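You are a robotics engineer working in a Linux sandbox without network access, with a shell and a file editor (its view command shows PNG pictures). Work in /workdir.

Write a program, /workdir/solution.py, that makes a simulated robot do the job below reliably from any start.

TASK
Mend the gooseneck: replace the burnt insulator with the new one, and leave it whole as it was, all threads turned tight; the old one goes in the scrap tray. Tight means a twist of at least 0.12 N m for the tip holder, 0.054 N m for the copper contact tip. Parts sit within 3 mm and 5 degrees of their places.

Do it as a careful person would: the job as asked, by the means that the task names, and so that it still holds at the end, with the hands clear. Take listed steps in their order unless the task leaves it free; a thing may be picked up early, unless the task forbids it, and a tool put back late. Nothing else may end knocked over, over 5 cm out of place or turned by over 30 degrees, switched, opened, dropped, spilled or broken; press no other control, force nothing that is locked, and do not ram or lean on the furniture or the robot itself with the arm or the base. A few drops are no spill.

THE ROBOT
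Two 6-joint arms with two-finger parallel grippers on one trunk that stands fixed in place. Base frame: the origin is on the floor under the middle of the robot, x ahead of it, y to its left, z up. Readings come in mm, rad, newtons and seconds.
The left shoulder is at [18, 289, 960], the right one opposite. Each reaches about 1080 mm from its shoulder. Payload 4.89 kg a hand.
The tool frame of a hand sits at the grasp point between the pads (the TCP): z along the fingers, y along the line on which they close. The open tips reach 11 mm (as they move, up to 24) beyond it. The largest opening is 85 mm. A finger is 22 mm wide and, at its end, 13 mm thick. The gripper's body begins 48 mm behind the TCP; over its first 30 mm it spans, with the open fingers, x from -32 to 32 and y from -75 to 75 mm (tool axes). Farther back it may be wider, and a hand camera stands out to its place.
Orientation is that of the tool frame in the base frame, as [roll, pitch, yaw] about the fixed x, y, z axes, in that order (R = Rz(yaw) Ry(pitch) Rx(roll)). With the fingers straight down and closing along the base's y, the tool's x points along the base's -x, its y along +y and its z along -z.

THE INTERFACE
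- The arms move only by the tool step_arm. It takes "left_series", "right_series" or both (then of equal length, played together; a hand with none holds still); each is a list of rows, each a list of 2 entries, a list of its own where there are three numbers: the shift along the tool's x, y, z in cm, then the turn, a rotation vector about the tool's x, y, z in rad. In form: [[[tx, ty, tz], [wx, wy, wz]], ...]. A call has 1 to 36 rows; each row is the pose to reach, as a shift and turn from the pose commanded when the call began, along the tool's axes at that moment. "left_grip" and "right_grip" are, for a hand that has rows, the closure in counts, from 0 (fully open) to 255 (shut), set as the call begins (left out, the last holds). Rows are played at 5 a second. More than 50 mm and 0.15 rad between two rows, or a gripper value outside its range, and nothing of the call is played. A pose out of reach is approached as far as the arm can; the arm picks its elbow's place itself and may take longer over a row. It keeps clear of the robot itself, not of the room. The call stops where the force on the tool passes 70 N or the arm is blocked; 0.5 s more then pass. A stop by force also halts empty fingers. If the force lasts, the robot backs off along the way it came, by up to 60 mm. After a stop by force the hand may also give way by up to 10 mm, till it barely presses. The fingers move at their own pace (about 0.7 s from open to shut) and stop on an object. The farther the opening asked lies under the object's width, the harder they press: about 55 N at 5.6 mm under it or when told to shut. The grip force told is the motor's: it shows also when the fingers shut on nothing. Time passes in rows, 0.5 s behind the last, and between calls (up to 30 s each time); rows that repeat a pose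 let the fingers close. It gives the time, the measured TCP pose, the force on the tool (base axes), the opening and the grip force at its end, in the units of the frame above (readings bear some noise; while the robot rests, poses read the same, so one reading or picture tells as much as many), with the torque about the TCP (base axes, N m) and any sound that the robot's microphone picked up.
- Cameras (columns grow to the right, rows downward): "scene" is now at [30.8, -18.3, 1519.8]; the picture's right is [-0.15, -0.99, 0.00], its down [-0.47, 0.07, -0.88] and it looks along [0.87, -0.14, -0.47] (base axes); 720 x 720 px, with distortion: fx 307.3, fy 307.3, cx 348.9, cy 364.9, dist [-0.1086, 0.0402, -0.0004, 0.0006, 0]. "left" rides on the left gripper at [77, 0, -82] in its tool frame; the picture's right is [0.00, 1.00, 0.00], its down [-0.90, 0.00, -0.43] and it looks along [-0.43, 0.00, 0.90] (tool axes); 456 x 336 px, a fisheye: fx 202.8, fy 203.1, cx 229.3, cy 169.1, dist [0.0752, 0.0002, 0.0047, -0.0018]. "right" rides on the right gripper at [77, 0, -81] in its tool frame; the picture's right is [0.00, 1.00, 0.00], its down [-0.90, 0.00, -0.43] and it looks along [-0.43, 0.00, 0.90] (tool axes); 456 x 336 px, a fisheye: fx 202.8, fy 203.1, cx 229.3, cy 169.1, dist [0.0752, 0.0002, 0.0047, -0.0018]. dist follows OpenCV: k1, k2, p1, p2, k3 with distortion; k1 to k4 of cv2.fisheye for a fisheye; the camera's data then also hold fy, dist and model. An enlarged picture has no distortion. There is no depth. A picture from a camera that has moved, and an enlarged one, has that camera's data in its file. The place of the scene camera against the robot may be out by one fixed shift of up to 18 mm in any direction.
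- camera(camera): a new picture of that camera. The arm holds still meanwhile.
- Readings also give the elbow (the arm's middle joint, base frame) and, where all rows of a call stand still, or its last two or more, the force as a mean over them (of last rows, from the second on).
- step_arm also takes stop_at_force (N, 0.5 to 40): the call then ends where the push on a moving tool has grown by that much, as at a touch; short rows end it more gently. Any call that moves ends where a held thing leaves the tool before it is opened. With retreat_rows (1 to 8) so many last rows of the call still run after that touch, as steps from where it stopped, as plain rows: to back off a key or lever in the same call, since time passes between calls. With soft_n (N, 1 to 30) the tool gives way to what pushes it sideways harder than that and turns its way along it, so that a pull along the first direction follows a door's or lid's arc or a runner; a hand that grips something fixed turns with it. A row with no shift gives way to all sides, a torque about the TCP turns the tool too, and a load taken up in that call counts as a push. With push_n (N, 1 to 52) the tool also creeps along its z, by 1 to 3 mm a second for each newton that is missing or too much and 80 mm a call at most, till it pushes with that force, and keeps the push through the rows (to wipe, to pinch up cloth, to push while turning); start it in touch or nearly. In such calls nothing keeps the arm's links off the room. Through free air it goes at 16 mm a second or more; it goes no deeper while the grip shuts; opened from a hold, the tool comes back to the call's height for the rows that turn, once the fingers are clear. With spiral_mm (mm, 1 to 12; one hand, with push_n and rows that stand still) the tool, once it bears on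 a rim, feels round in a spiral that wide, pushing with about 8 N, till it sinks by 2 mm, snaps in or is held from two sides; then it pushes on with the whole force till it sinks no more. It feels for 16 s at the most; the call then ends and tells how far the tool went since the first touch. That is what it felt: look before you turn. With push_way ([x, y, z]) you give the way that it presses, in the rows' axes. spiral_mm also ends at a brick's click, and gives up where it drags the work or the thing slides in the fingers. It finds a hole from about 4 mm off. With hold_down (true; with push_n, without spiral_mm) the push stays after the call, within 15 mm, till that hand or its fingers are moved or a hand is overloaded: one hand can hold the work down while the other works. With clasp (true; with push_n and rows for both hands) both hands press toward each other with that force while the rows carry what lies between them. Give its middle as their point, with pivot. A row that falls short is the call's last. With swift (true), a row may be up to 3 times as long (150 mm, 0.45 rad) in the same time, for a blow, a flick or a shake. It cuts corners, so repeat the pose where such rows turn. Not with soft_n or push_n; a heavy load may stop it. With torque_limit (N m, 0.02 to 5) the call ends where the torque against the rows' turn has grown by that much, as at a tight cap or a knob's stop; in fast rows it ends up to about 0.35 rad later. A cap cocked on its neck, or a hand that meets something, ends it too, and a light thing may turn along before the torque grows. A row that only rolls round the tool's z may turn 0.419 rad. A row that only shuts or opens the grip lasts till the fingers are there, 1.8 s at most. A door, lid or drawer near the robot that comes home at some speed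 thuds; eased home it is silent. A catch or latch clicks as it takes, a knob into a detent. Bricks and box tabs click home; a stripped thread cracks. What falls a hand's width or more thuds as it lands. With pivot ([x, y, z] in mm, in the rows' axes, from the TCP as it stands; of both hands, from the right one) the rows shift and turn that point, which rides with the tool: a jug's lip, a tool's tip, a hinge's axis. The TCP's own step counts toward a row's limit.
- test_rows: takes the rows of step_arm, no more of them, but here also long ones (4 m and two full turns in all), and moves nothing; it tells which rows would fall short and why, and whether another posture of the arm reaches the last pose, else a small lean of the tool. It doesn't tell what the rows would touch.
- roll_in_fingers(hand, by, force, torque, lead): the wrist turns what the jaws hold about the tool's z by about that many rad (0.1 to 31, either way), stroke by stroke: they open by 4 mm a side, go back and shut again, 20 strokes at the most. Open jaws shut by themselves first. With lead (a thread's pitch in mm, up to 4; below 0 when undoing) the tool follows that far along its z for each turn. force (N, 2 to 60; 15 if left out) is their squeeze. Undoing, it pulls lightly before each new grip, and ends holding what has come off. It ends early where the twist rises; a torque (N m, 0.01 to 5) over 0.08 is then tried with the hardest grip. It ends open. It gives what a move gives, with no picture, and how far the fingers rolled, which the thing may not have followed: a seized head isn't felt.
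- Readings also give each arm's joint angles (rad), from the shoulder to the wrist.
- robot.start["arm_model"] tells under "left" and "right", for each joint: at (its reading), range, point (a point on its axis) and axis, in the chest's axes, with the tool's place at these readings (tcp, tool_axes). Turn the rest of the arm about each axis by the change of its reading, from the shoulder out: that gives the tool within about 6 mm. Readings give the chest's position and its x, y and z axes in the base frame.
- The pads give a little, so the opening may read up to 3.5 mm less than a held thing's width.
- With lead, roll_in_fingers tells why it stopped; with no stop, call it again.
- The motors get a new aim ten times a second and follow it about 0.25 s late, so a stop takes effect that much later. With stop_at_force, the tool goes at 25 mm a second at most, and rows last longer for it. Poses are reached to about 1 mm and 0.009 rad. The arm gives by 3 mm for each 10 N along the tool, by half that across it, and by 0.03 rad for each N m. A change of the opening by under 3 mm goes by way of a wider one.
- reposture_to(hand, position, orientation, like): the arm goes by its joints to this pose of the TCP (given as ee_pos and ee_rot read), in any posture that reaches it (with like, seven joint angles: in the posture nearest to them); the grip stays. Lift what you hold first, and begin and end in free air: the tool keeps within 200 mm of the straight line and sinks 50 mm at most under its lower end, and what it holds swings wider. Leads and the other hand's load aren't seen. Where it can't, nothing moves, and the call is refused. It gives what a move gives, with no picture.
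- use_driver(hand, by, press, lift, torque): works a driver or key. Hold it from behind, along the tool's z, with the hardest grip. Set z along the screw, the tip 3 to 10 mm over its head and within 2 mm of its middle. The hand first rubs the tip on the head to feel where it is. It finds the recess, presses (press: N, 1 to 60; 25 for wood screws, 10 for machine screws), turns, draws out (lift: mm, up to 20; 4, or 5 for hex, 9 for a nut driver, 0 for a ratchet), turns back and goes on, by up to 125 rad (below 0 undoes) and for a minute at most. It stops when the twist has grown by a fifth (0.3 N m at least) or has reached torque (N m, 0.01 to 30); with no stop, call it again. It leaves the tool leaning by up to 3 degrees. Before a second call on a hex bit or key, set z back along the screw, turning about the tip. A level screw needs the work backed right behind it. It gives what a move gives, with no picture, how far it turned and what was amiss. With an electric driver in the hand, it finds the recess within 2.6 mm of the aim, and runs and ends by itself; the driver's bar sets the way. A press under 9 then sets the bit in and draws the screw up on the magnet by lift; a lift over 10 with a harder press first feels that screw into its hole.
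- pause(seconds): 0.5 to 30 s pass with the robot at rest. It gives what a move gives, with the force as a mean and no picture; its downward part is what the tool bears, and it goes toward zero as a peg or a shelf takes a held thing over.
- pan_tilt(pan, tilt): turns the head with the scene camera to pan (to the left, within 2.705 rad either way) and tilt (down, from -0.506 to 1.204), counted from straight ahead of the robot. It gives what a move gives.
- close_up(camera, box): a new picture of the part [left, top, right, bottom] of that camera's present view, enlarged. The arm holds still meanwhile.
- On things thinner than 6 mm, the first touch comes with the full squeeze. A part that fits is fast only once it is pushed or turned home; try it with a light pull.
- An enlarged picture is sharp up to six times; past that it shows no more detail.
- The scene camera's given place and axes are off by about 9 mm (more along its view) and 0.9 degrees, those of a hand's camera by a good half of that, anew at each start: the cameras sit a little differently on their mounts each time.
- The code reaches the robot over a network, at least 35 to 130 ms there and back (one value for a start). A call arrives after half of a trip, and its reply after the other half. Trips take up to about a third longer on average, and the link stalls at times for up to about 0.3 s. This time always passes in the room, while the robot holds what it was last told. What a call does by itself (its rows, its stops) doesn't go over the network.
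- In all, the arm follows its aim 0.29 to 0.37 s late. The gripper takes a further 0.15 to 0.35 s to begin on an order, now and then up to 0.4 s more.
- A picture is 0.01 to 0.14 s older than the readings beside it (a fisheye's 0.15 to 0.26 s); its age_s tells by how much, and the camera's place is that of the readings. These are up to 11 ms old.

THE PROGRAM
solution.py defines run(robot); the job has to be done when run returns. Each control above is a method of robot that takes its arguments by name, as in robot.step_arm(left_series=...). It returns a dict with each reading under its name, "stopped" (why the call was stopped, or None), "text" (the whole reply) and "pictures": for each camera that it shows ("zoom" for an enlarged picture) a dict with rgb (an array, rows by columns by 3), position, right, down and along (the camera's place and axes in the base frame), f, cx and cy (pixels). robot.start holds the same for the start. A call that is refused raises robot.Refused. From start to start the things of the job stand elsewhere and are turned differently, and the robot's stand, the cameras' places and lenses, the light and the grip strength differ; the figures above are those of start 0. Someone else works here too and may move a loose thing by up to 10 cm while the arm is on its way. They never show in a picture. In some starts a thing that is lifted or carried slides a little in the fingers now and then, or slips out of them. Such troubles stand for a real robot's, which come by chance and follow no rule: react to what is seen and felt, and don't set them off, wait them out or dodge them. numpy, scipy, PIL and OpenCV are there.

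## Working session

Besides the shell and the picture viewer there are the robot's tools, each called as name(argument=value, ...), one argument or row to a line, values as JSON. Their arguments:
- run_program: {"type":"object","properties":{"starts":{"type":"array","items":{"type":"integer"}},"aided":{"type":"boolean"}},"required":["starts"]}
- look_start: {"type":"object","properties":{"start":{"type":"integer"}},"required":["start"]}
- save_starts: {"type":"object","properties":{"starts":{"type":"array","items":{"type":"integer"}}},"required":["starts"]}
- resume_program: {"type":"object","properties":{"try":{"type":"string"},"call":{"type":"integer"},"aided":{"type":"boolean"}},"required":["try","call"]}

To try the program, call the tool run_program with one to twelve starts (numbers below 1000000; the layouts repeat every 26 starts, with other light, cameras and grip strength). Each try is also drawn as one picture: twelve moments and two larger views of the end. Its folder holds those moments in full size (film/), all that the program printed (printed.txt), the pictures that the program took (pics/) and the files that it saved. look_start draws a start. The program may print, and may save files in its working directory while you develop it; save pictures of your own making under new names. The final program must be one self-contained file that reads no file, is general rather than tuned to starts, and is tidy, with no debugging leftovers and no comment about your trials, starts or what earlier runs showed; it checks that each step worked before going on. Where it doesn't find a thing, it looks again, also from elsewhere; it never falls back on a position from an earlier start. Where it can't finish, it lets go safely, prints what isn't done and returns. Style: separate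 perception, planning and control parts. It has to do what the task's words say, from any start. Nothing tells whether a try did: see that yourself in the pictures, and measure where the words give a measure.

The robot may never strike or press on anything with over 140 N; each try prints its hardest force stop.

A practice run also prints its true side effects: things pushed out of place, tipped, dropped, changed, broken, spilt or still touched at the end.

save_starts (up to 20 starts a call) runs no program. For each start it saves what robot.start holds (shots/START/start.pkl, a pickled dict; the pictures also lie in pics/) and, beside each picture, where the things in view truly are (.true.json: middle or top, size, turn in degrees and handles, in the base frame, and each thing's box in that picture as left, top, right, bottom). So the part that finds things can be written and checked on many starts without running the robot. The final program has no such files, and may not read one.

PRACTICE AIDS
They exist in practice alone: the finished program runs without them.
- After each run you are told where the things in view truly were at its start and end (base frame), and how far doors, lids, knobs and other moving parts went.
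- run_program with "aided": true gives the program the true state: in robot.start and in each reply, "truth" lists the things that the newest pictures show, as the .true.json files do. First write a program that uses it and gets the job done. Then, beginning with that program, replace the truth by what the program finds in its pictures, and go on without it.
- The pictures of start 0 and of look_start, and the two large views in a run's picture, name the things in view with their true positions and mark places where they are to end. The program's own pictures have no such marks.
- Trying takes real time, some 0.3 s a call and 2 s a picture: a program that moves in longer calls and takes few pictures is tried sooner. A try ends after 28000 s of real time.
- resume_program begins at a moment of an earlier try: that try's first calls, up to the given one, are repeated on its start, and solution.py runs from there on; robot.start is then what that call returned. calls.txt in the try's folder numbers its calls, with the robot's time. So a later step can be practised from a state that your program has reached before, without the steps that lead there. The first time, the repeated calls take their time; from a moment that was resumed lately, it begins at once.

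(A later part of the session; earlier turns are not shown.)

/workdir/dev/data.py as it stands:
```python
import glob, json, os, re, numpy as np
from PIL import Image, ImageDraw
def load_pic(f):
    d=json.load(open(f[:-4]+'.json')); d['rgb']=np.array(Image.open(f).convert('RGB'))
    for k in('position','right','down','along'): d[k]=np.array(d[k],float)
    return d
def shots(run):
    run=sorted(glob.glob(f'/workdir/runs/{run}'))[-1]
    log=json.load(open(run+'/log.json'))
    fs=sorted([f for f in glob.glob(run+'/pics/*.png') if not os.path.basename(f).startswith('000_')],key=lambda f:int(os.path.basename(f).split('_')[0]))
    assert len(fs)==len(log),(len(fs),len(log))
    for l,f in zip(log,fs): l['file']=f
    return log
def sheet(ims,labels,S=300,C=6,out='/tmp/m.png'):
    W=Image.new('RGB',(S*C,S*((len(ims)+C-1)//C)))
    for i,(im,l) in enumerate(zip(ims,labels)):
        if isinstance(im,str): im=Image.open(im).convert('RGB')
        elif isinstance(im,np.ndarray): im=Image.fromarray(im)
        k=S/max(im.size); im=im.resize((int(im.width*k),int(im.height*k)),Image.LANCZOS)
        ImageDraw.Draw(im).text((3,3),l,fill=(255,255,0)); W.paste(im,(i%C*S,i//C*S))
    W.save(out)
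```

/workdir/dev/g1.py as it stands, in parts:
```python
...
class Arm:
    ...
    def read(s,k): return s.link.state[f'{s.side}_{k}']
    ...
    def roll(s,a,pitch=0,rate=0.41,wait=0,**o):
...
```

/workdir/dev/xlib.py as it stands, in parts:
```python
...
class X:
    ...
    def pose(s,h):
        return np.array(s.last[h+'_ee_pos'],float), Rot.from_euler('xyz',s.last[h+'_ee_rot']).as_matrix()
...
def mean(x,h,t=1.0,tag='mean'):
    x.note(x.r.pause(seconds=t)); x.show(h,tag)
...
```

View /tmp/m.png

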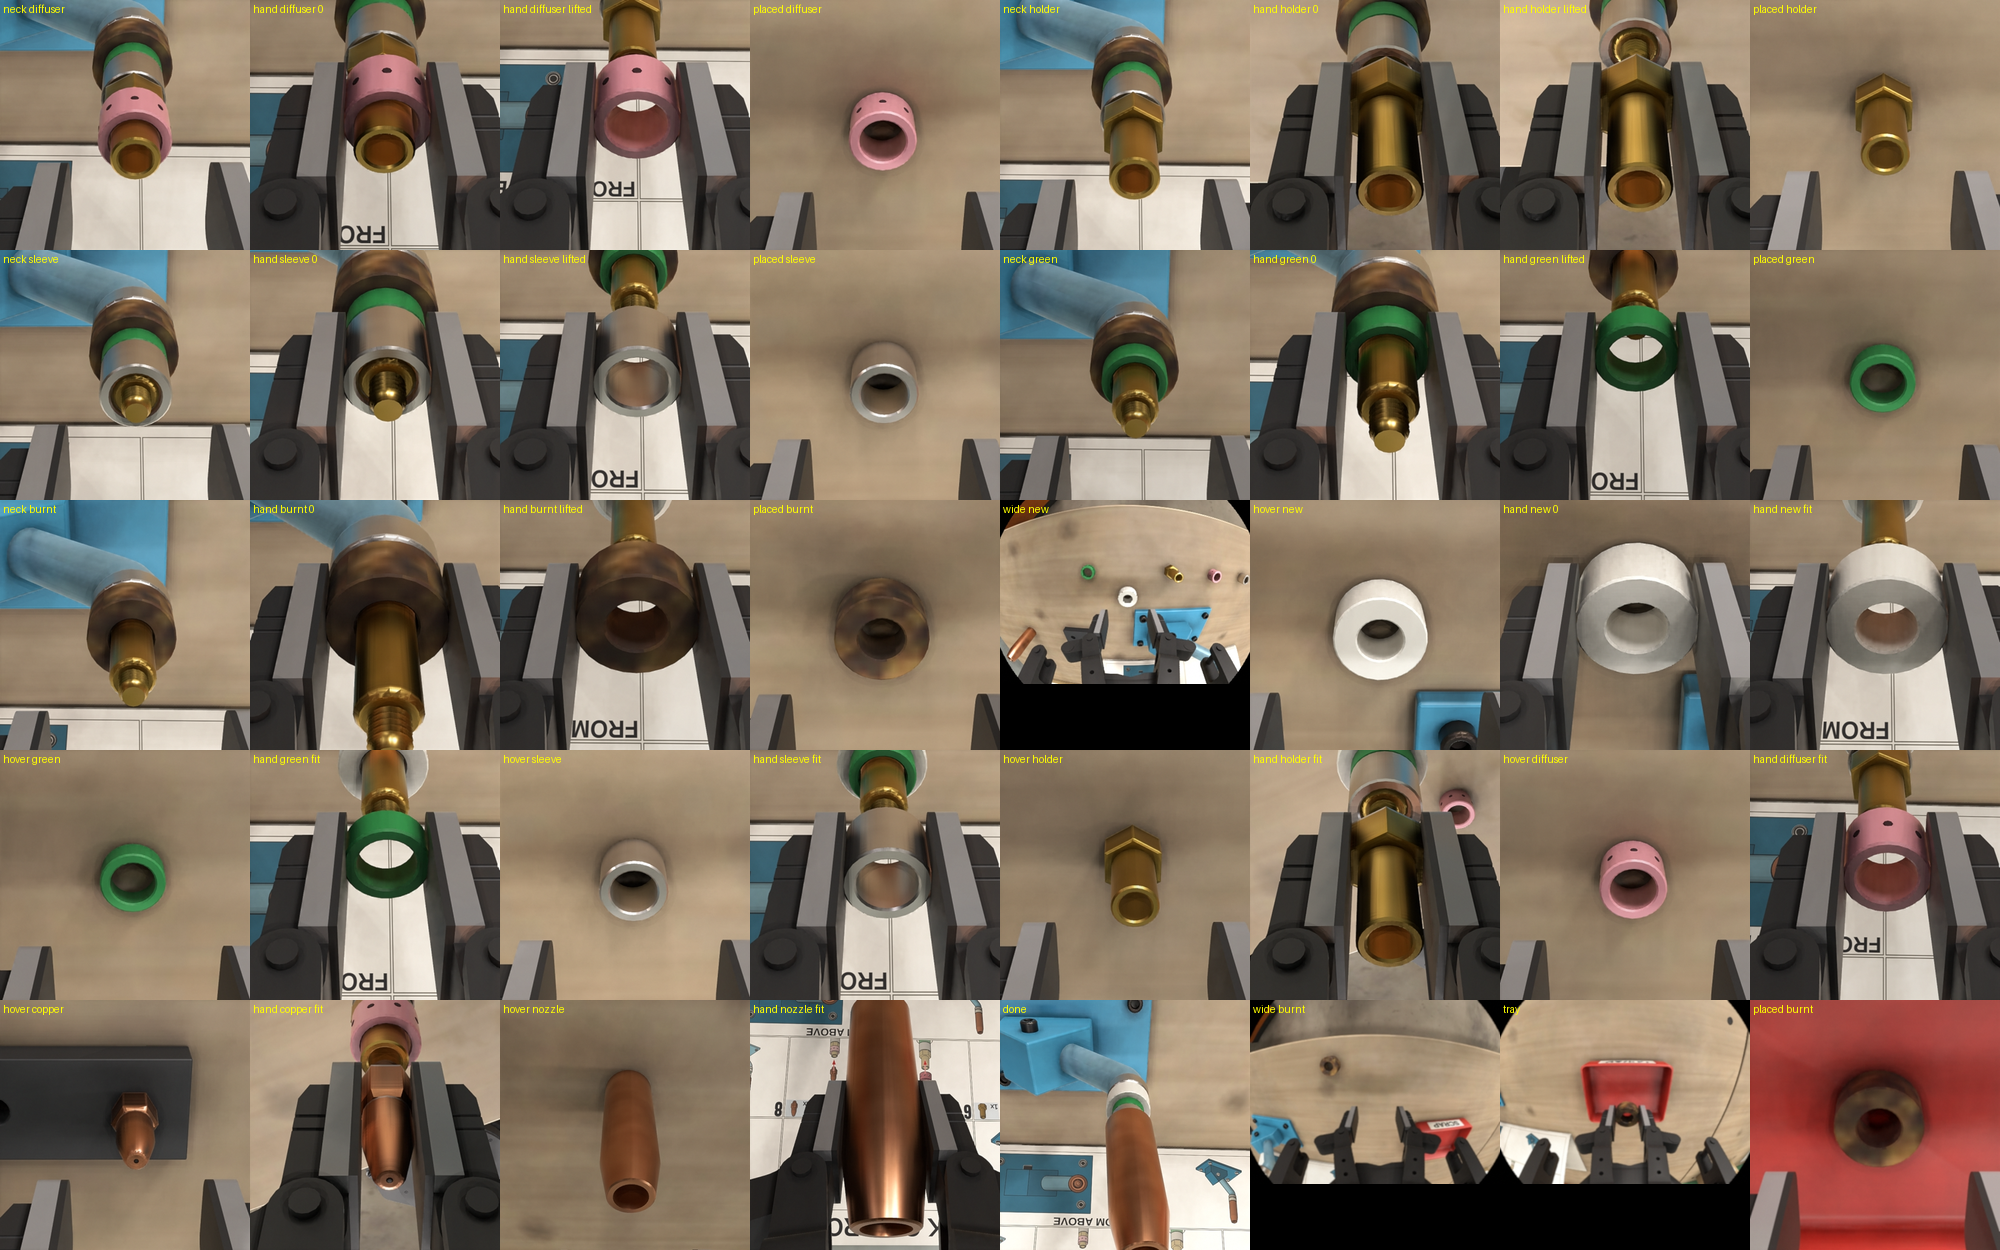

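View /tmp/m2.png

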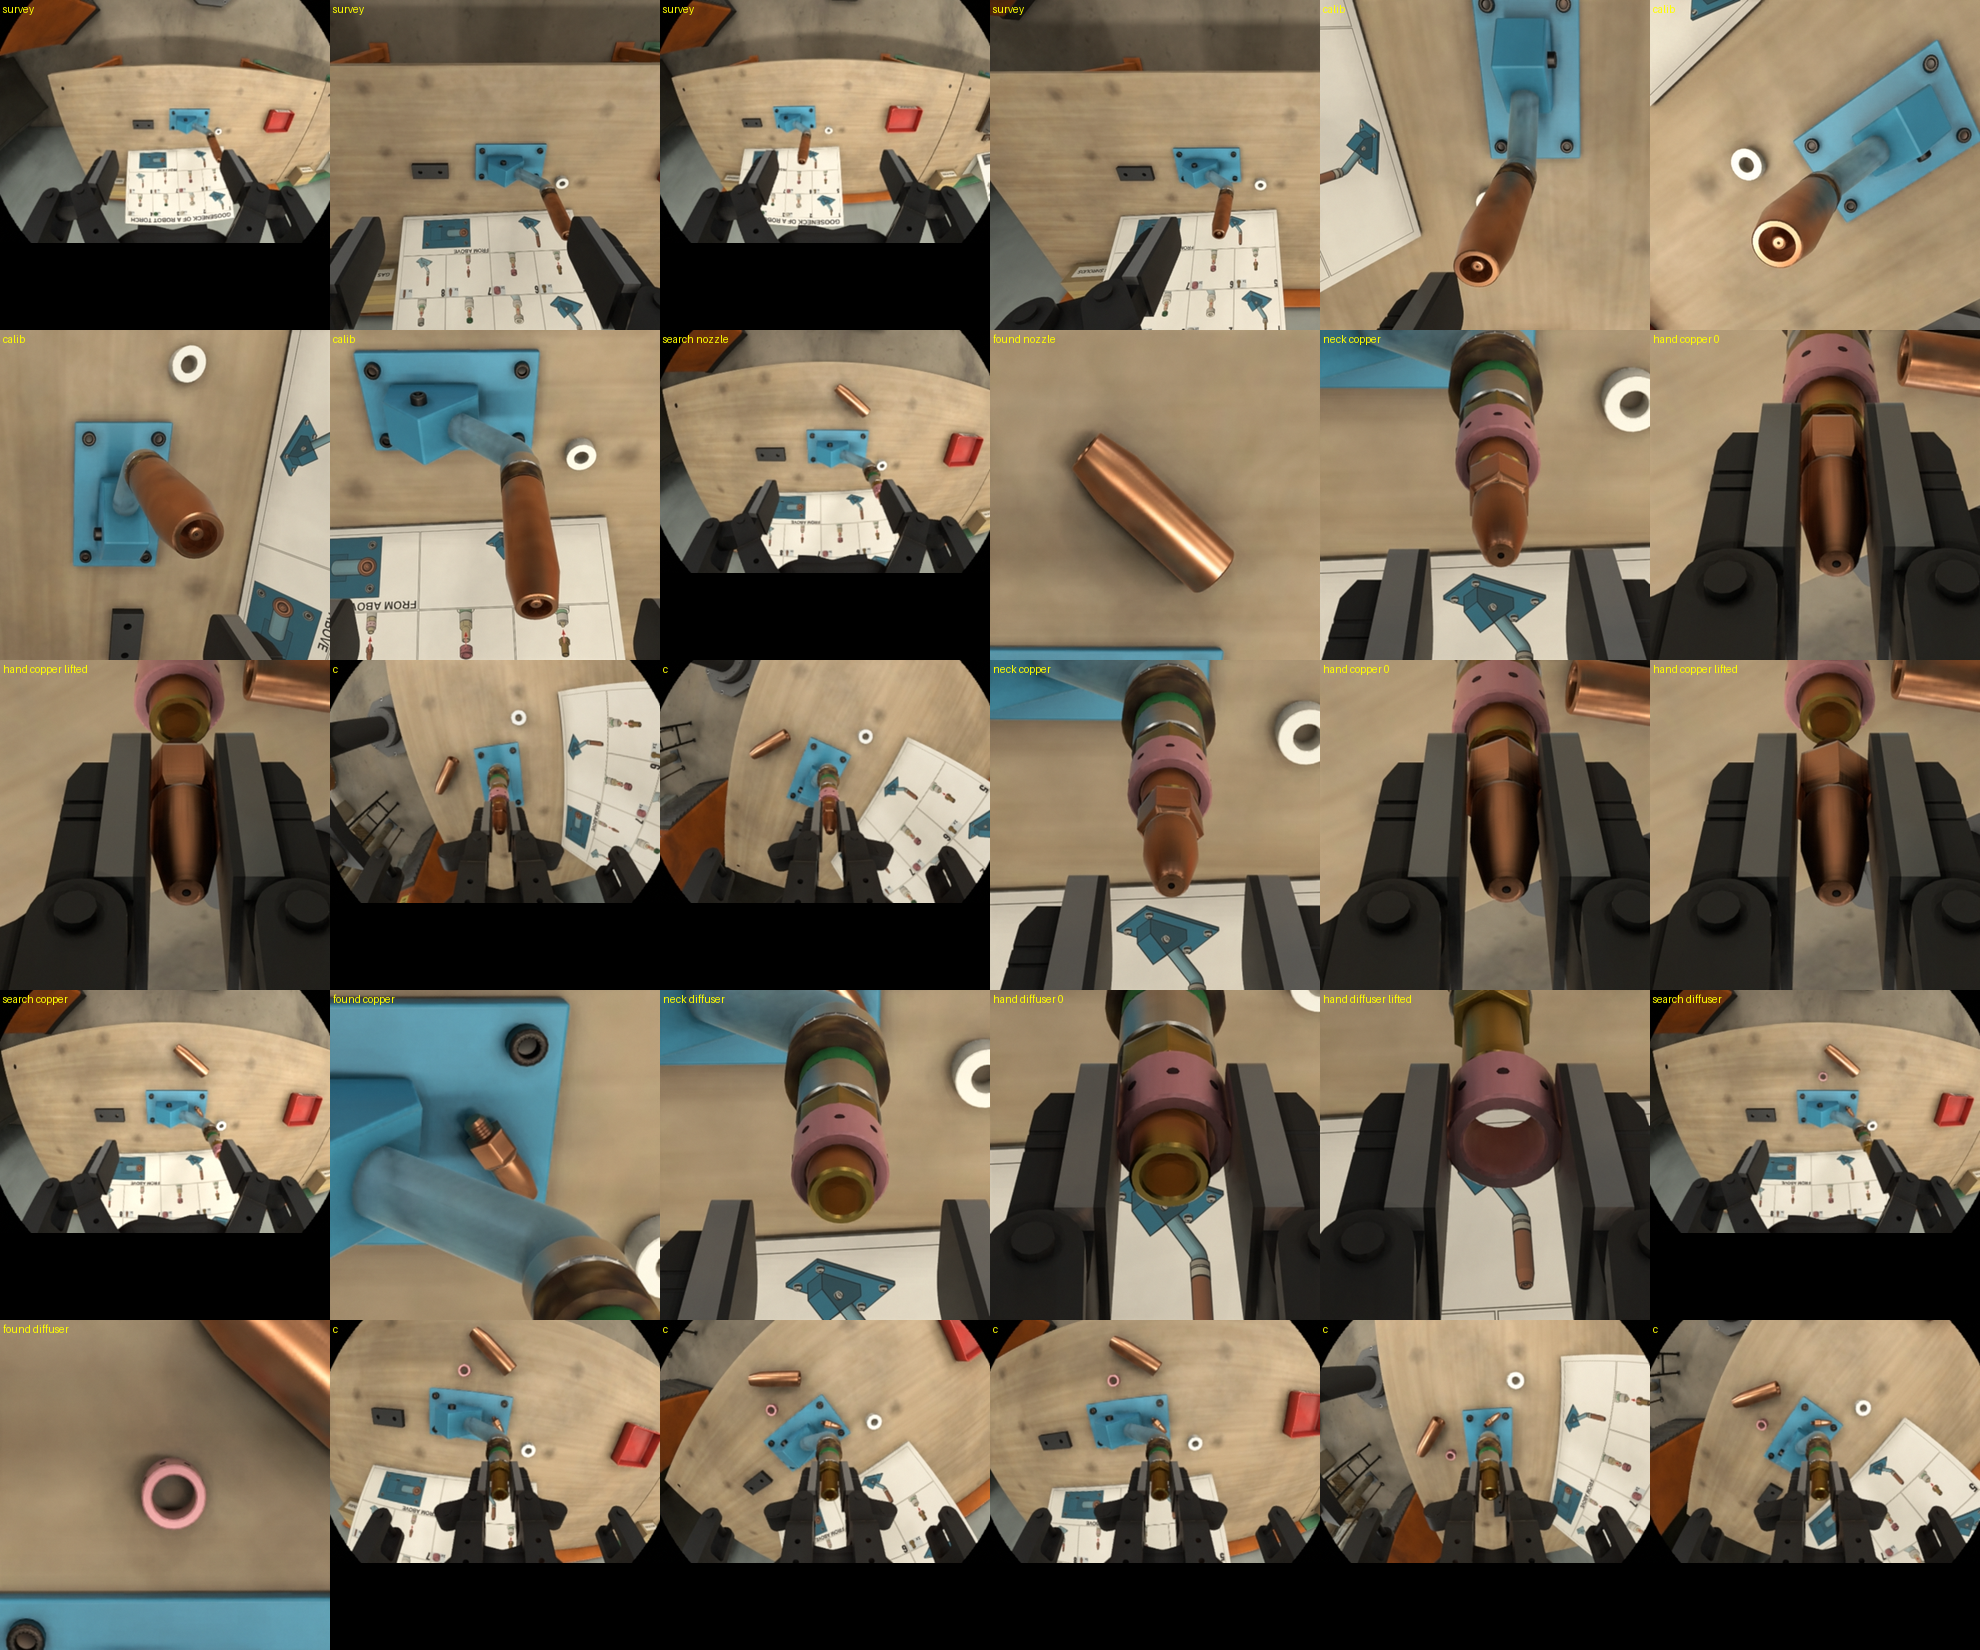

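```bash
cd /workdir; ls shots/0 shots/0/pics; python - <<'E'
import json,glob,numpy as np,cv2
W=np.full((5*330,6*330,3),255,np.uint8)
for s in range(26):
    T={}
    for f in glob.glob(f'shots/{s}/**/*.true.json',recursive=True):
        d=json.load(open(f)); d=d if isinstance(d,list) else d.get('things',d)
        for t in d: T[t['name']]=t
    if s==0: print(json.dumps(list(T.values())))
    im=np.full((330,330,3),245,np.uint8)
    N=np.array(T['long nozzle']['centre'][:2]) if 'long nozzle' in T else None
    px=lambda p:(int(150-(p[1]+0)*0.3),int(320-(p[0]-500)*0.4*0.75))
    for n,t in T.items():
        c=np.array(t.get('centre',t.get('top'))[:2]); sz=t['size']; a=np.radians(t['yaw']); R=np.array([[np.cos(a),-np.sin(a)],[np.sin(a),np.cos(a)]])
        P=[px(c+R@[sx*sz[0]/2,sy*sz[1]/2]) for sx,sy in((1,1),(1,-1),(-1,-1),(-1,1))]
        cv2.polylines(im,[np.array(P)],True,(0,0,255) if 'new' in n else (0,0,0),1)
    if N is not None: cv2.rectangle(im,px(N+[50,18]),px(N+[-50,-132]),(255,100,0))
    cv2.putText(im,f"{s} N={N} new={np.array(T['new insulator']['centre'][:2])-N if 'new insulator' in T and N is not None else None}",(2,12),0,0.38,(0,0,0))
    W[s//6*330:s//6*330+328,s%6*330:s%6*330+328]=im[:328,:328]
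cv2.imwrite('/tmp/m.png',W)
E
```

```text
shots/0:
pics
start.pkl

shots/0/pics:
000_left.json
000_left.png
000_left.true.json
000_right.json
000_right.png
000_right.true.json
000_scene.json
000_scene.png
000_scene.true.json
[{"name": "new insulator", "centre": [793.0, -211.0, 747.0], "size": [28.0, 27.0, 14.0], "yaw": -23.0, "tilt": 0, "foot_top_z": [740.0, 754.0], "box": [118, 192, 129, 202]}, {"name": "long nozzle", "centre": [890.0, -140.0, 916.0], "size": [27.0, 26.0, 88.0], "yaw": -90.0, "tilt": 0, "foot_top_z": [872.0, 960.0]}, {"name": "burnt insulator", "centre": [890.0, -140.0, 865.0], "size": [28.0, 27.0, 14.0], "yaw": -90.0, "tilt": 0, "foot_top_z": [858.0, 872.0]}, {"name": "neck scrap", "top": [890.0, 210.0, 744.0], "size": [124.0, 94.0], "yaw": -90.0}]
```

View /tmp/m.png

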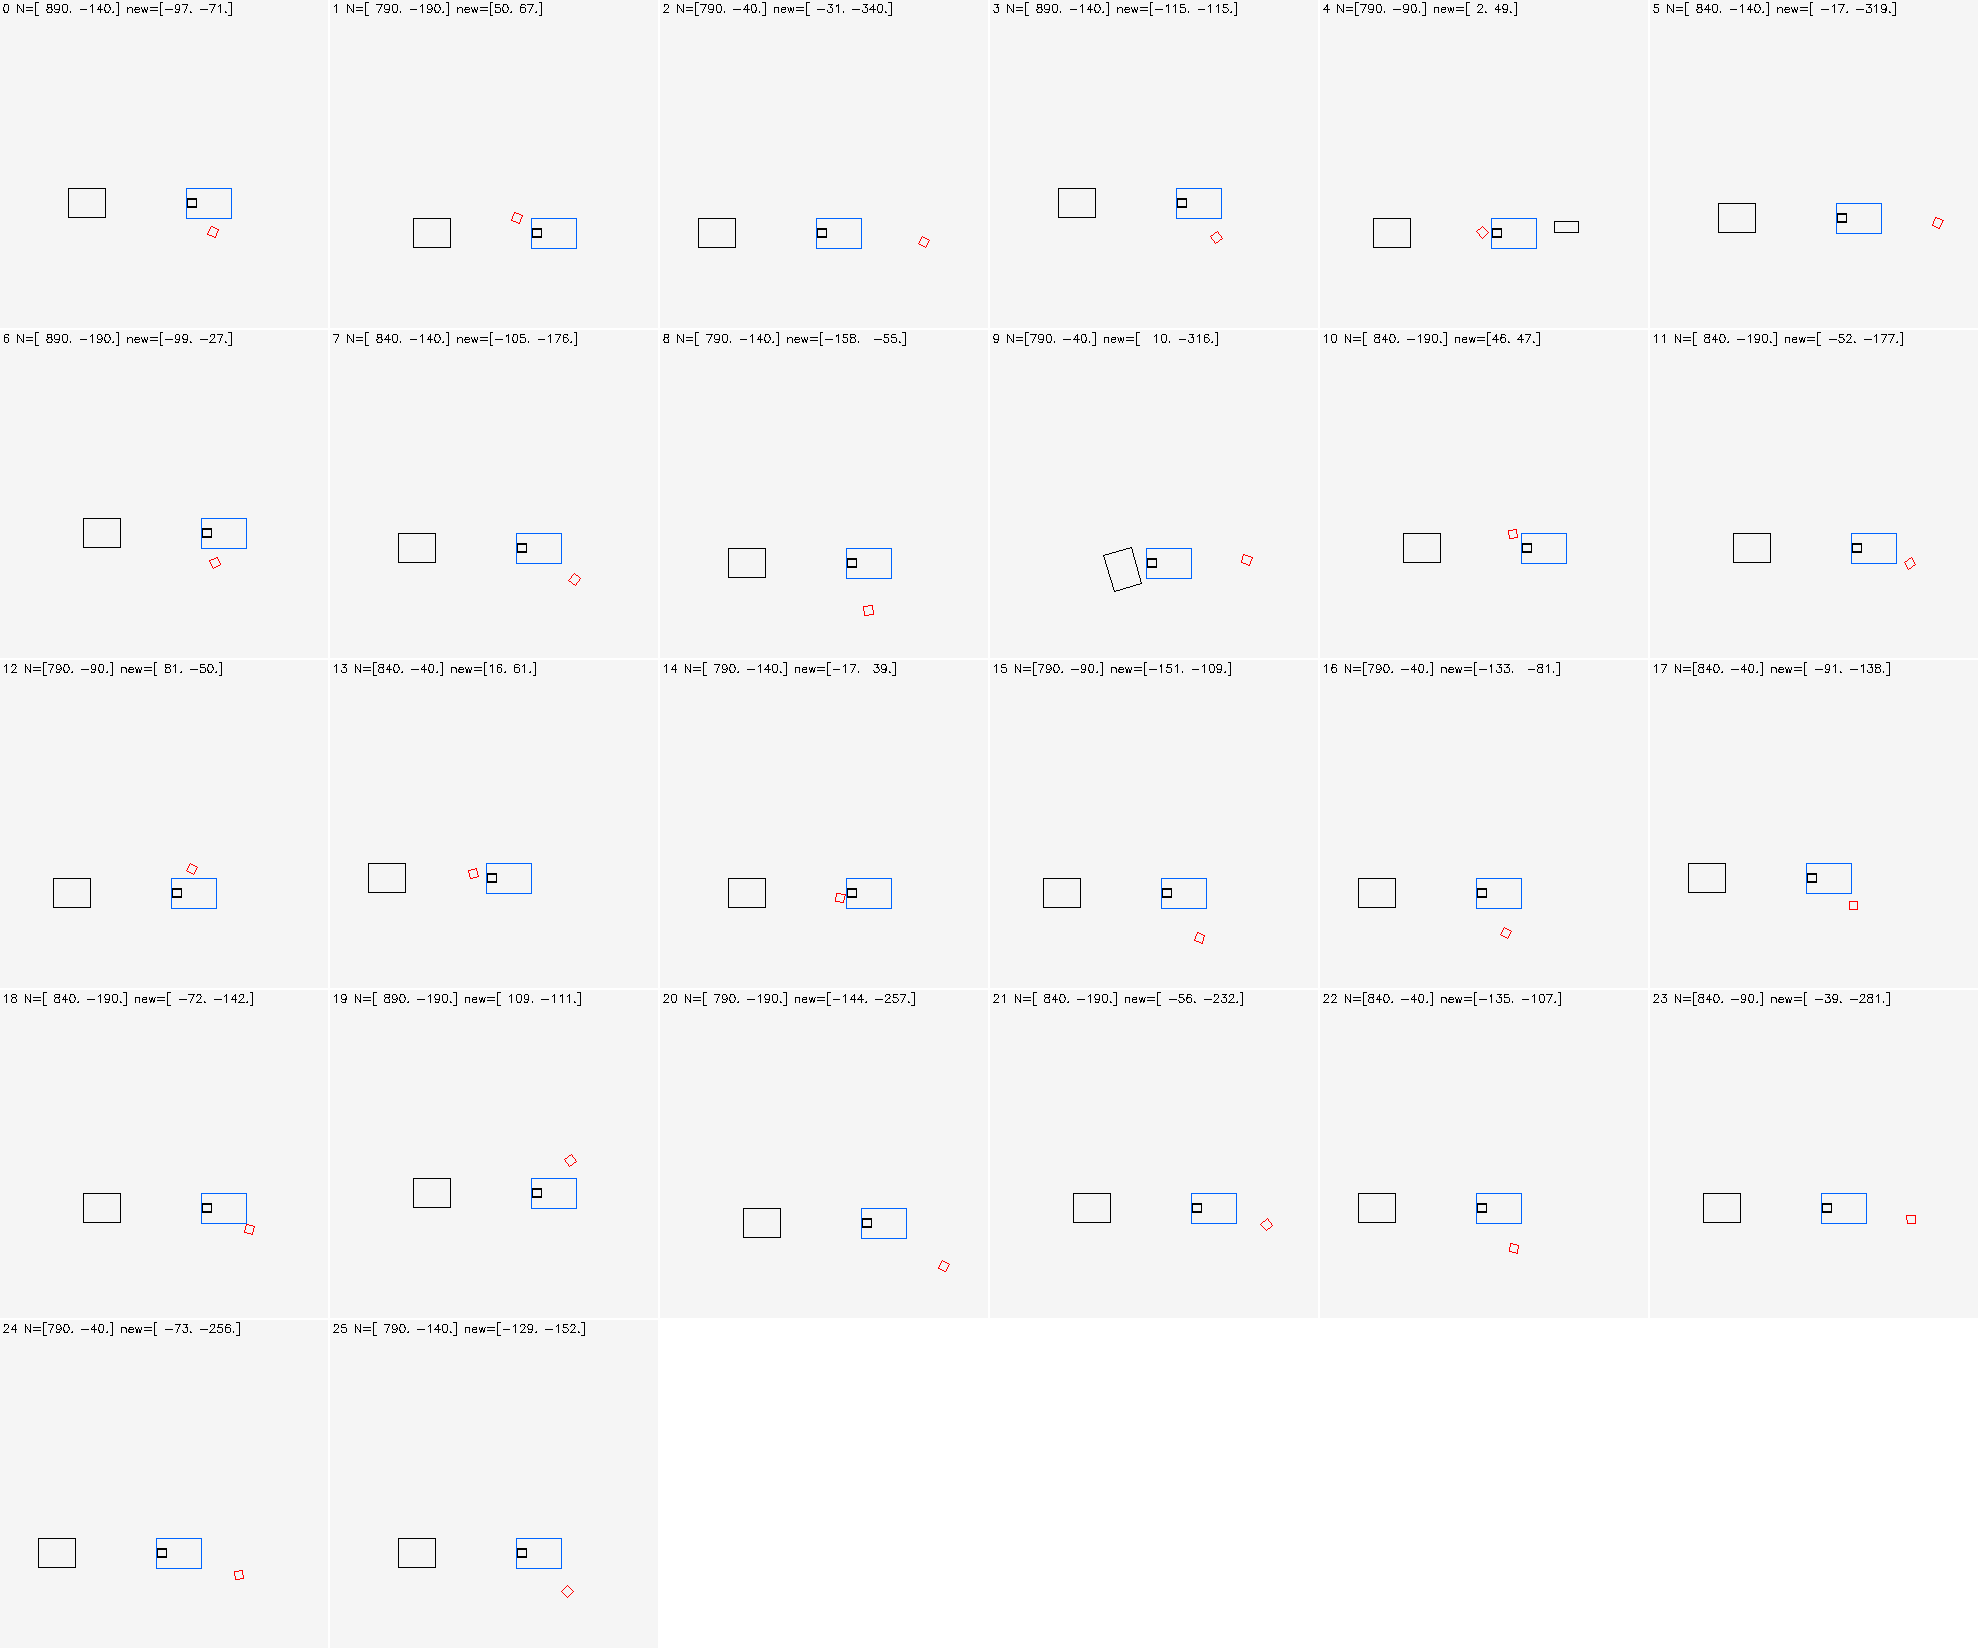

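```bash
mkdir -p /workdir/dev/src; cd /workdir/dev; cat > core.py <<'E'
import itertools, math
from dataclasses import dataclass
import cv2
import numpy as np
from scipy.spatial.transform import Rotation

UP = np.array([0.0, 0.0, 1.0])

def turn(vector):
    return cv2.Rodrigues(np.asarray(vector, float))[0]

class Pose:
    def __init__(self, origin, axes=None):
        self.origin = np.array(origin, float)
        self.axes = np.eye(3) if axes is None else axes
    def __matmul__(self, other):
        return Pose(self.to_world(other.origin), self.axes @ other.axes)
    def inverse(self):
        return Pose(-self.axes.T @ self.origin, self.axes.T)
    def to_world(self, points):
        return np.asarray(points, float) @ self.axes.T + self.origin
    def to_local(self, points):
        return (np.asarray(points, float) - self.origin) @ self.axes
    def shifted(self, shift):
        return Pose(self.origin + shift, self.axes)

def gripper_boxes(opening):
    half = opening / 2
    boxes = [((-38, -45, -260), (38, 45, -48))]
    for near, far, depth, back, tip in ((half, half+13, 11, -14, 24.2), (0, min(half+40, 75), 19, -78, -14)):
        boxes += [((-depth, near, back), (depth, far, tip)), ((-depth, -far, back), (depth, -near, tip))]
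    return np.array(boxes, float)

class View:
    BINS = 12
    def __init__(self, picture, tool, opening, mount):
        self.picture, self.tool, self.opening, self.mount = picture, tool, opening, mount
        self.rgb = cv2.GaussianBlur(np.float32(picture["rgb"]), (0, 0), 1.0)
        self.size = np.array(self.rgb.shape[1::-1])
        self.told = Pose(picture["position"], np.array([picture[k] for k in ("right", "down", "along")], float).T)
        self.focal = np.array([picture["f"], picture.get("fy", picture["f"])])
        self.centre = np.array([picture["cx"], picture["cy"]])
        self.bend = picture.get("dist")
        self._find_edges()

    @property
    def camera(self):
        return self.told @ Pose(self.mount[:3], turn(self.mount[3:]))

    def project(self, points):
        local = self.camera.to_local(points)
        if self.bend is None:
            flat = local[..., :2] / np.maximum(local[..., 2:], 1e-3)
        else:
            aside = np.linalg.norm(local[..., :2], axis=-1, keepdims=True) + 1e-9
            angle = np.arctan2(aside, local[..., 2:])
            flat = local[..., :2] / aside * angle * np.polyval([*self.bend[::-1], 1], angle ** 2)
        return flat * self.focal + self.centre + OFFSET

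    def _find_edges(self):
        tone = np.log(self.rgb + 25)
        dx, dy = (cv2.Sobel(tone, cv2.CV_32F, *order, scale=1 / 8) for order in ((1, 0), (0, 1)))
        xx, yy, xy = (dx * dx).sum(2), (dy * dy).sum(2), (dx * dy).sum(2)
        strength = np.sqrt((xx + yy + np.hypot(xx - yy, 2 * xy)) / 2)
        angle = np.arctan2(2 * xy, xx - yy) / 2
        rows, cols = np.indices(strength.shape, np.float32)
        nx, ny = np.cos(angle), np.sin(angle)
        ahead, behind = (cv2.remap(strength, cols + k * nx, rows + k * ny, cv2.INTER_LINEAR) for k in (1, -1))
        floor = max(THR, KN * np.percentile(strength[self.rgb.max(2) > 20], 25))
        self.floor=floor
        self.ridge = (strength > floor) & (strength > ahead) & (strength >= behind)
        offset = (ahead - behind) / (2 * (2 * strength - ahead - behind) + 1e-9)
        exact = np.dstack([cols + offset * nx, rows + offset * ny])
        self.nearest = np.full((self.BINS, *exact.shape), -1e4, np.float32)
        for k in range(self.BINS):
            edge = self.ridge & (np.abs(np.sin(angle - k * math.pi / self.BINS)) < 0.33)
            if edge.any():
                _, label = cv2.distanceTransformWithLabels(np.uint8(~edge), cv2.DIST_L2, 3, labelType=cv2.DIST_LABEL_PIXEL)
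                self.nearest[k] = exact[edge][label - 1]

    def inside(self, pixels):
        return ((pixels > 1) & (pixels < self.size - 2)).all(-1)

    def sees(self, points):
        eye = self.tool.to_local(self.camera.origin)
        way = (self.tool.to_local(points) - eye)[..., None, None, :] + 1e-9
        cuts = (gripper_boxes(self.opening) - eye) / way
        enter, leave = cuts.min(-2).max(-1), cuts.max(-2).min(-1)
        return self.inside(self.project(points)) & ~((enter < leave) & (enter > 0) & (enter < 0.97)).any(-1)

    def index(self, pixels):
        whole = np.clip(np.rint(pixels), 0, self.size - 1).astype(int)
        return whole[..., 1], whole[..., 0]

    def trace(self, shape, pose):
        """visible edge points (local), their pixels, normals"""
        points, tangents = shape.edges(pose.to_local(self.camera.origin))
        seen = self.sees(pose.to_world(points))
        points, tangents = points[seen], tangents[seen]
        pixels = self.project(pose.to_world(points))
        along = self.project(pose.to_world(points + 0.01 * tangents)) - pixels
        normals = along[:, ::-1] * (1, -1) / (np.linalg.norm(along, axis=1, keepdims=True) + 1e-12)
        return points, pixels, normals

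    def edge_near(self, pixels, normals):
        bins = np.rint(np.arctan2(normals[..., 1], normals[..., 0]) * self.BINS / math.pi).astype(int) % self.BINS
        return self.nearest[(bins, *self.index(pixels))]
THR,KN,OFFSET=0.022,4.0,-0.5

def circle(radius, height, centre=(0, 0), step=1.0):
    angle = np.linspace(0, 2 * math.pi, int(np.clip(2 * math.pi * radius / step, 12, 64)), endpoint=False)
    cos, sin, zero = np.cos(angle), np.sin(angle), 0 * angle
    return np.c_[centre[0] + radius * cos, centre[1] + radius * sin, zero + height], np.c_[-sin, cos, zero]

def line(start, end, step=1.5):
    start, end = np.array(start, float), np.array(end, float)
    length = np.linalg.norm(end - start)
    share = np.linspace(0, 1, int(length / step) + 3)[1:-1, None]
    return start + share * (end - start), 0 * share + (end - start) / length

def joined(pieces):
    return tuple(np.concatenate(column) for column in zip(*pieces))

class Turned:
    def __init__(self, profile, rims, bore=0.0, hexagon=None):
        self.heights, self.radii = np.array(profile, float).T
        self.bore, self.hexagon = bore, hexagon
        self.rims = joined([circle(radius, height) for height, radius in rims])
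    def holds(self, points, margin=0.25):
        radius, height = np.hypot(points[..., 0], points[..., 1]), points[..., 2]
        return ((height > self.heights[0] + margin) & (height < self.heights[-1] - margin) & (radius > self.bore + margin)
                & (radius < np.interp(height, self.heights, self.radii) - margin))
    def edges(self, eye):
        pieces = [self.rims]
        aside, bearing = math.hypot(eye[0], eye[1]) + 1e-6, math.atan2(eye[1], eye[0])
        for z0, z1, r0, r1 in zip(self.heights, self.heights[1:], self.radii, self.radii[1:]):
            if z1 - z0 < 2 or self.hexagon == (z0, z1): continue
            cosine = (r0 + (r1 - r0) * (eye[2] - z0) / (z1 - z0)) / aside
            if abs(cosine) < 1:
                for angle in (bearing + math.acos(cosine), bearing - math.acos(cosine)):
                    out = np.array([math.cos(angle), math.sin(angle), 0])
                    pieces.append(line(r0 * out + z0 * UP, r1 * out + z1 * UP))
        points, tangents = joined(pieces)
        way = eye - points
        way /= np.linalg.norm(way, axis=1, keepdims=True)
        hidden = self.holds(points[:, None] + way[:, None] * np.geomspace(1, 80, 24)[:, None]).any(1)
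        return points[~hidden], tangents[~hidden]

class Slab:
    def __init__(self, length, width, height, centre=(0, 0), marks=()):
        self.half, self.height, self.centre = np.array([length, width]) / 2, height, np.array(centre, float)
        self.marks = list(marks)
    def edges(self, eye):
        corners = self.centre + self.half * [(1, 1), (-1, 1), (-1, -1), (1, -1)]
        pieces = list(self.marks)
        for a, b in zip(corners, np.roll(corners, -1, 0)):
            facing = (eye[:2] - a) @ ((a + b) / 2 - self.centre) > 0
            pieces += [line((*a, z), (*b, z), 3) for z in ([0, self.height] if facing else [self.height])]
        return joined(pieces)

class Group:
    def __init__(self, *members):
        self.members = members
    def edges(self, eye):
        pieces = []
        for shape, height in self.members:
            points, tangents = shape.edges(eye - height * UP)
            pieces.append((points + height * UP, tangents))
        return joined(pieces)

def draw(view, shape, pose, S=2):
    im=cv2.resize(np.uint8(view.picture['rgb']),None,fx=S,fy=S,interpolation=cv2.INTER_CUBIC)
    for y,x in zip(*np.nonzero(view.ridge)): im[y*S+S//2,x*S+S//2]=(0,255,255)
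    if shape is not None:
        _,pix,nor=view.trace(shape,pose); d=np.linalg.norm(view.edge_near(pix,nor)-pix,axis=1)
        for p,e in zip(pix,d): cv2.circle(im,tuple(int(round(v)) for v in (p+.5)*S-.5),2 if S>1 else 1,(0,255,0) if e<1.5 else (255,0,0),-1)
    return im
E
cat > t1.py <<'E'
from core import *
from data import *
def view(l,mount): return View(load_pic(l['file']),Pose(l['p'],Rotation.from_euler('xyz',l['rot']).as_matrix()),l['opening'],mount)
def truth(l,name):
    return [t for t in l['truth'] if name in t['name']][0]
if __name__=='__main__':
    import time
    ims=[];lab=[]
    for run in('013_start18','013_start0','014_start14'):
        L=shots(run)
        for i in ((3,7,38,48) if run<'014' else (4,6,7,9)):
            t=time.time(); v=view(L[i],np.zeros(6)); print(time.time()-t,v.floor)
            ims.append(draw(v,None,None,1)); lab.append(run+L[i]['tag'])
    sheet(ims,lab,456,4)
E
python t1.py
```

```text
0.28166723251342773 0.022
0.3290233612060547 0.022
0.2703373432159424 0.022
0.18164563179016113 0.022
0.20280170440673828 0.022
0.26279640197753906 0.022
0.21113896369934082 0.022
0.21853065490722656 0.022
0.22370314598083496 0.022
0.2250211238861084 0.022
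0.18531346321105957 0.022
0.24561023712158203 0.022
```

View /tmp/m.png

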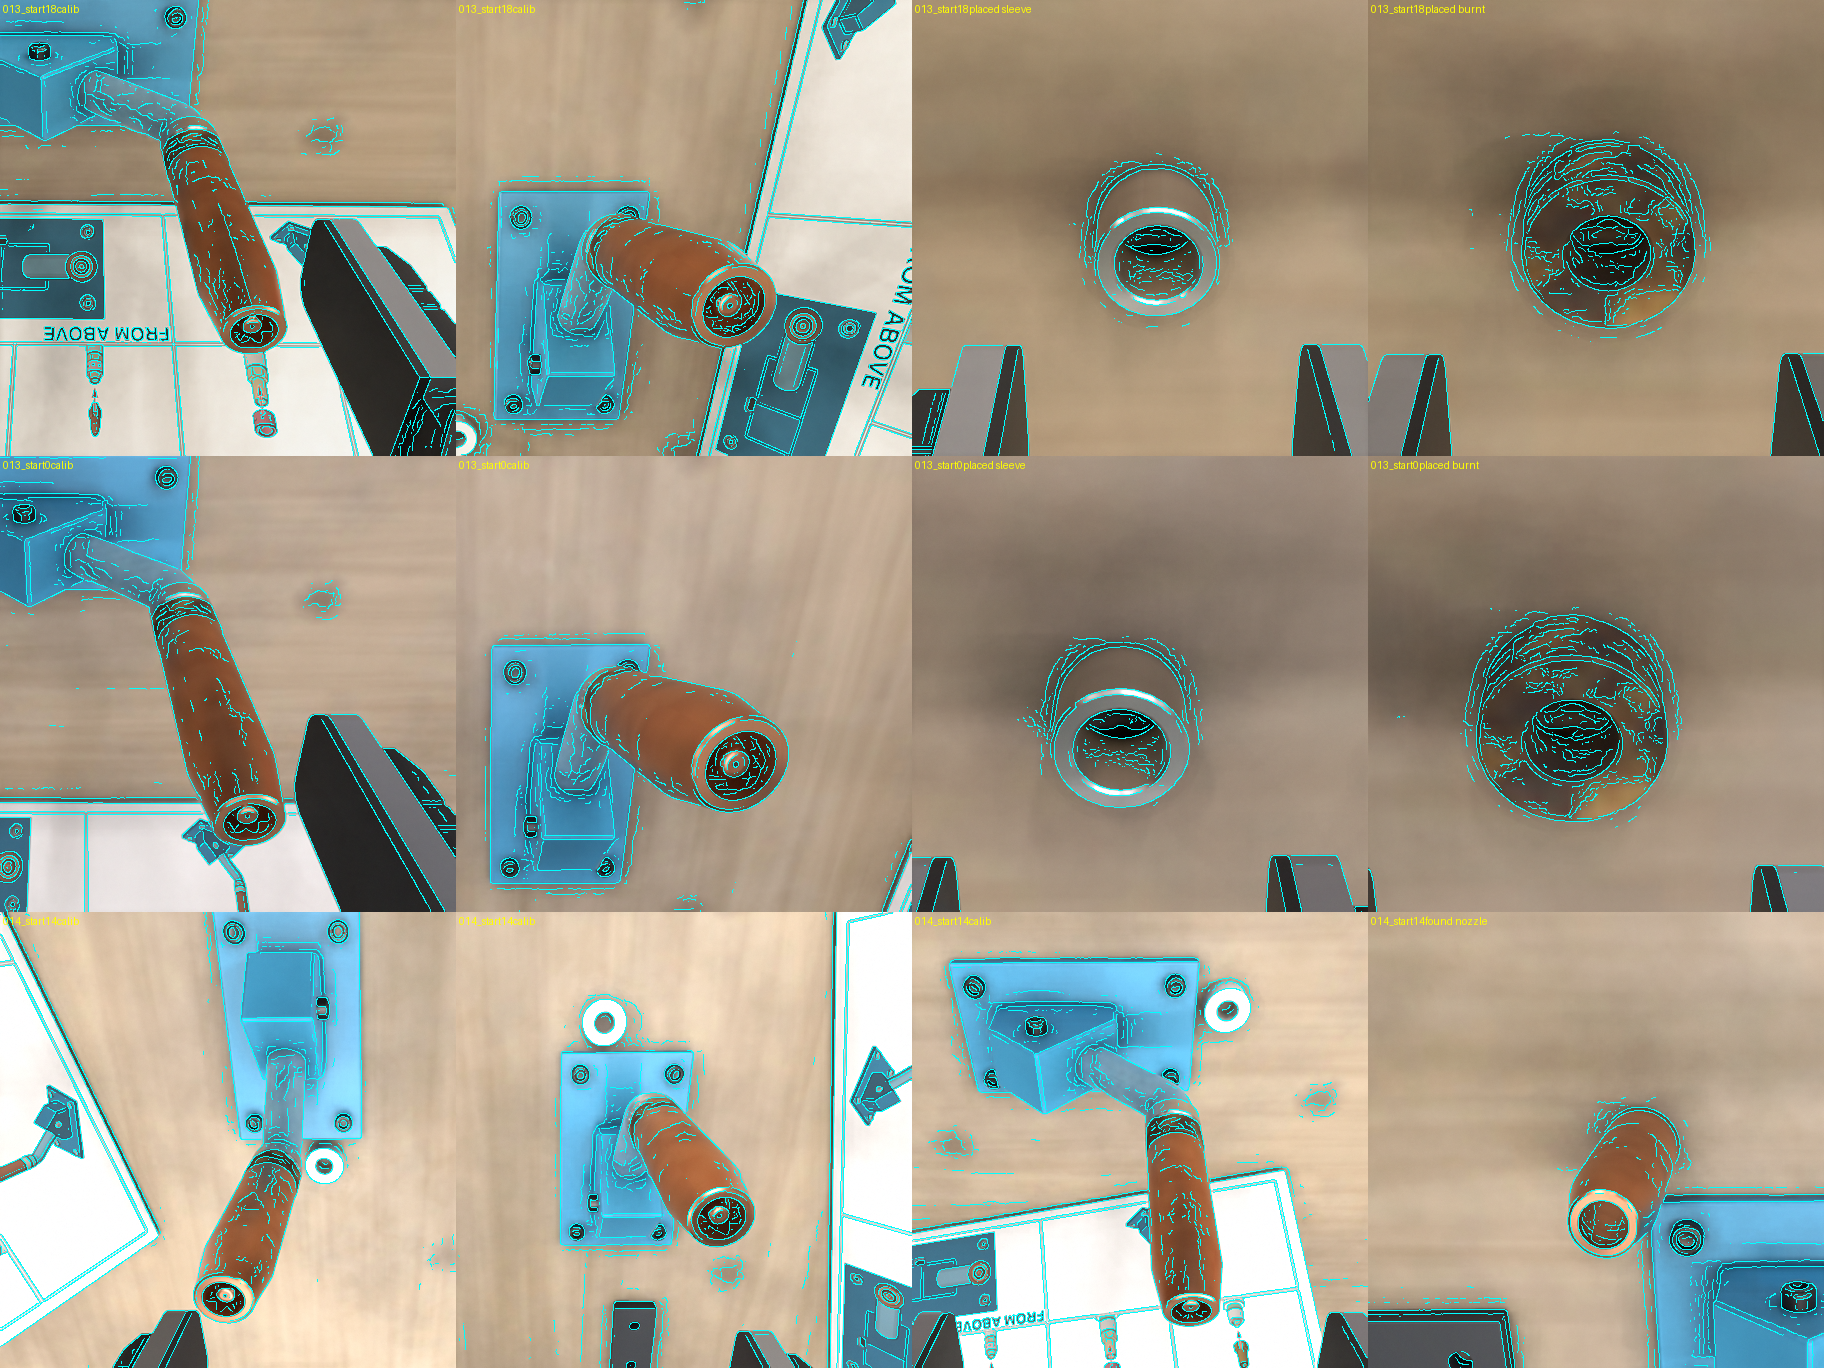

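```bash
cd /workdir/dev; python - <<'E'
s=open('core.py').read()
a=s.index("        tone = np.log"); b=s.index("        offset = (ahead")
s=s[:a]+'''        light = cv2.GaussianBlur(self.rgb.mean(2), (0, 0), 4)[..., None] + 25
        dx, dy = (cv2.Sobel(self.rgb, cv2.CV_32F, *order, scale=1 / 8) / light for order in ((1, 0), (0, 1)))
        xx, yy, xy = (dx * dx).sum(2), (dy * dy).sum(2), (dx * dy).sum(2)
        strength = np.sqrt((xx + yy + np.hypot(xx - yy, 2 * xy)) / 2)
        angle = np.arctan2(2 * xy, xx - yy) / 2
        rows, cols = np.indices(strength.shape, np.float32)
        nx, ny = np.cos(angle), np.sin(angle)
        ahead, behind, far_ahead, far_behind = (
            cv2.remap(strength, cols + k * nx, rows + k * ny, cv2.INTER_LINEAR) for k in (1, -1, 3, -3))
        floor = max(THR, KN * np.percentile(strength[self.rgb.max(2) > 20], 25))
        self.floor=floor
        sharp = (strength - (far_ahead + far_behind) / 2 > floor) | (strength > 6 * floor)
        self.ridge = sharp & (strength > ahead) & (strength >= behind)
'''+s[b:]
s=s.replace("THR,KN,OFFSET=0.022,4.0,-0.5","THR,KN,OFFSET=0.016,3.0,-0.5")
s+='''

def refine(views, shape, place, start, spread, reaches=(6, 4, 2.5, 1.5, 1.2, 1.2), anchor=None):
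    """Gauss-Newton fit of the numbers that place(numbers) turns into the shape's pose."""
    numbers, spread = np.array(start, float), np.array(spread, float)
    anchor = numbers.copy() if anchor is None else anchor
    for reach in reaches:
        pose = place(numbers)
        points, pixels, normals = zip(*(view.trace(shape, pose) for view in views))
        edges = np.concatenate([view.edge_near(*seen) for view, *seen in zip(views, pixels, normals)])
        pixels, normals = np.concatenate(pixels), np.concatenate(normals)
        slopes = []
        for nudge in np.diag(spread * 1e-3):
            pose = place(numbers + nudge)
            moved = np.concatenate([view.project(pose.to_world(seen)) for view, seen in zip(views, points)])
            slopes.append(((moved - pixels) * normals).sum(1) * 1e3)
        slopes, gaps = np.array(slopes), ((edges - pixels) * normals).sum(1)
        weights = 0.5 * np.clip(1 - ((edges - pixels) ** 2).sum(1) / (2 * reach) ** 2, 0, 1) ** 2
        numbers += spread * np.linalg.solve(slopes * weights @ slopes.T + np.eye(len(spread)),
                                            slopes @ (weights * gaps) + (anchor - numbers) / spread)
    place(numbers)
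    return numbers

def support(view, shape, pose, reach=2.0):
    _, pixels, normals = view.trace(shape, pose)
    if len(pixels) < 20: return 0.0
    return np.clip(1 - ((view.edge_near(pixels, normals) - pixels) ** 2).sum(1) / reach ** 2, 0, 1).mean()

def scan(view, shape, pose, shifts, reach):
    points, _, normals = view.trace(shape, pose)
    if len(points) < 20: return np.zeros(len(shifts))
    every = len(points) // 150 + 1
    pixels = view.project(pose.to_world(points[::every]) + shifts[:, None])
    gaps = ((view.edge_near(pixels, normals[::every]) - pixels) ** 2).sum(-1)
    return np.clip(1 - gaps / reach ** 2, 0, 1).mean(1)

def lattice(*axes):
    return np.stack(np.meshgrid(*axes, indexing="ij"), -1).reshape(-1, len(axes)).astype(float)

def span(half, step):
    count = int(half / step)
    return np.arange(-count, count + 1) * step

def upright(numbers):
    return Pose(numbers[:3], turn(UP * numbers[3]))
'''
open('core.py','w').write(s)
E
cat > t2.py <<'E'
from t1 import *
def fixture(d):
    noz=Turned([(0,d['r']),(d['zt'],d['r']),(88,d['rt'])],[(0,d['r']),(88,d['rt']),(88,d['ri'])],bore=d['ri'])
    sc=[circle(d['rs'],d['hs'],(d['cx']+i*d['sx'],j*d['sy'])) for i in(1,-1) for j in(1,-1)]
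    return Group((noz,132),(Slab(d['L'],d['W'],d['H'],(d['cx'],0),sc),0))
D=dict(r=13.5,zt=62,rt=10,ri=7.5,rs=6.5,hs=18,cx=57,sx=60,sy=35,L=150,W=100,H=10)
if __name__=='__main__':
    ims=[];lab=[]
    for run in('014_start1','014_start14'):
        L=shots(run); N=np.array(truth(L[0],'nozzle')['centre'],float); mount=np.zeros(6)
        V=[view(l,mount) for l in L if l['tag']=='calib']; F=fixture(D)
        def place(x):
            mount[:]=x[4:]; return upright(x)
        x=np.r_[N[0],N[1],740,-math.pi/2,np.zeros(6)]
        x=refine(V,F,place,x,[1e-2,1e-2,1e-2,1e-4,4,4,4,.01,.01,.01],[15]*4+[10]*3+[6,6,4,4,2.5,2.5,1.5,1.5])
        print(x.round(3),[support(v,F,place(x)) for v in V])
        for v in V: ims.append(draw(v,F,place(x),2)); lab.append('')
    sheet(ims[1:4]+ims[5:],lab,660,3)
E
python t2.py
```

```text
[ 7.90004e+02 -1.90002e+02  7.40001e+02 -1.57100e+00  1.44700e+00
  3.72000e-01 -7.90000e-02  5.00000e-03 -2.20000e-02  9.00000e-03] [np.float64(0.3218567394573436), np.float64(0.28622555326579074), np.float64(0.2937380017118238), np.float64(0.36584692115502615)]
[ 7.90002e+02 -1.40002e+02  7.40001e+02 -1.57100e+00  3.91000e-01
 -6.31200e+00 -6.61400e+00  3.00000e-03 -1.70000e-02  1.40000e-02] [np.float64(0.3651698167073884), np.float64(0.32564393091901783), np.float64(0.29253654280778785), np.float64(0.3099061438607021)]
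```

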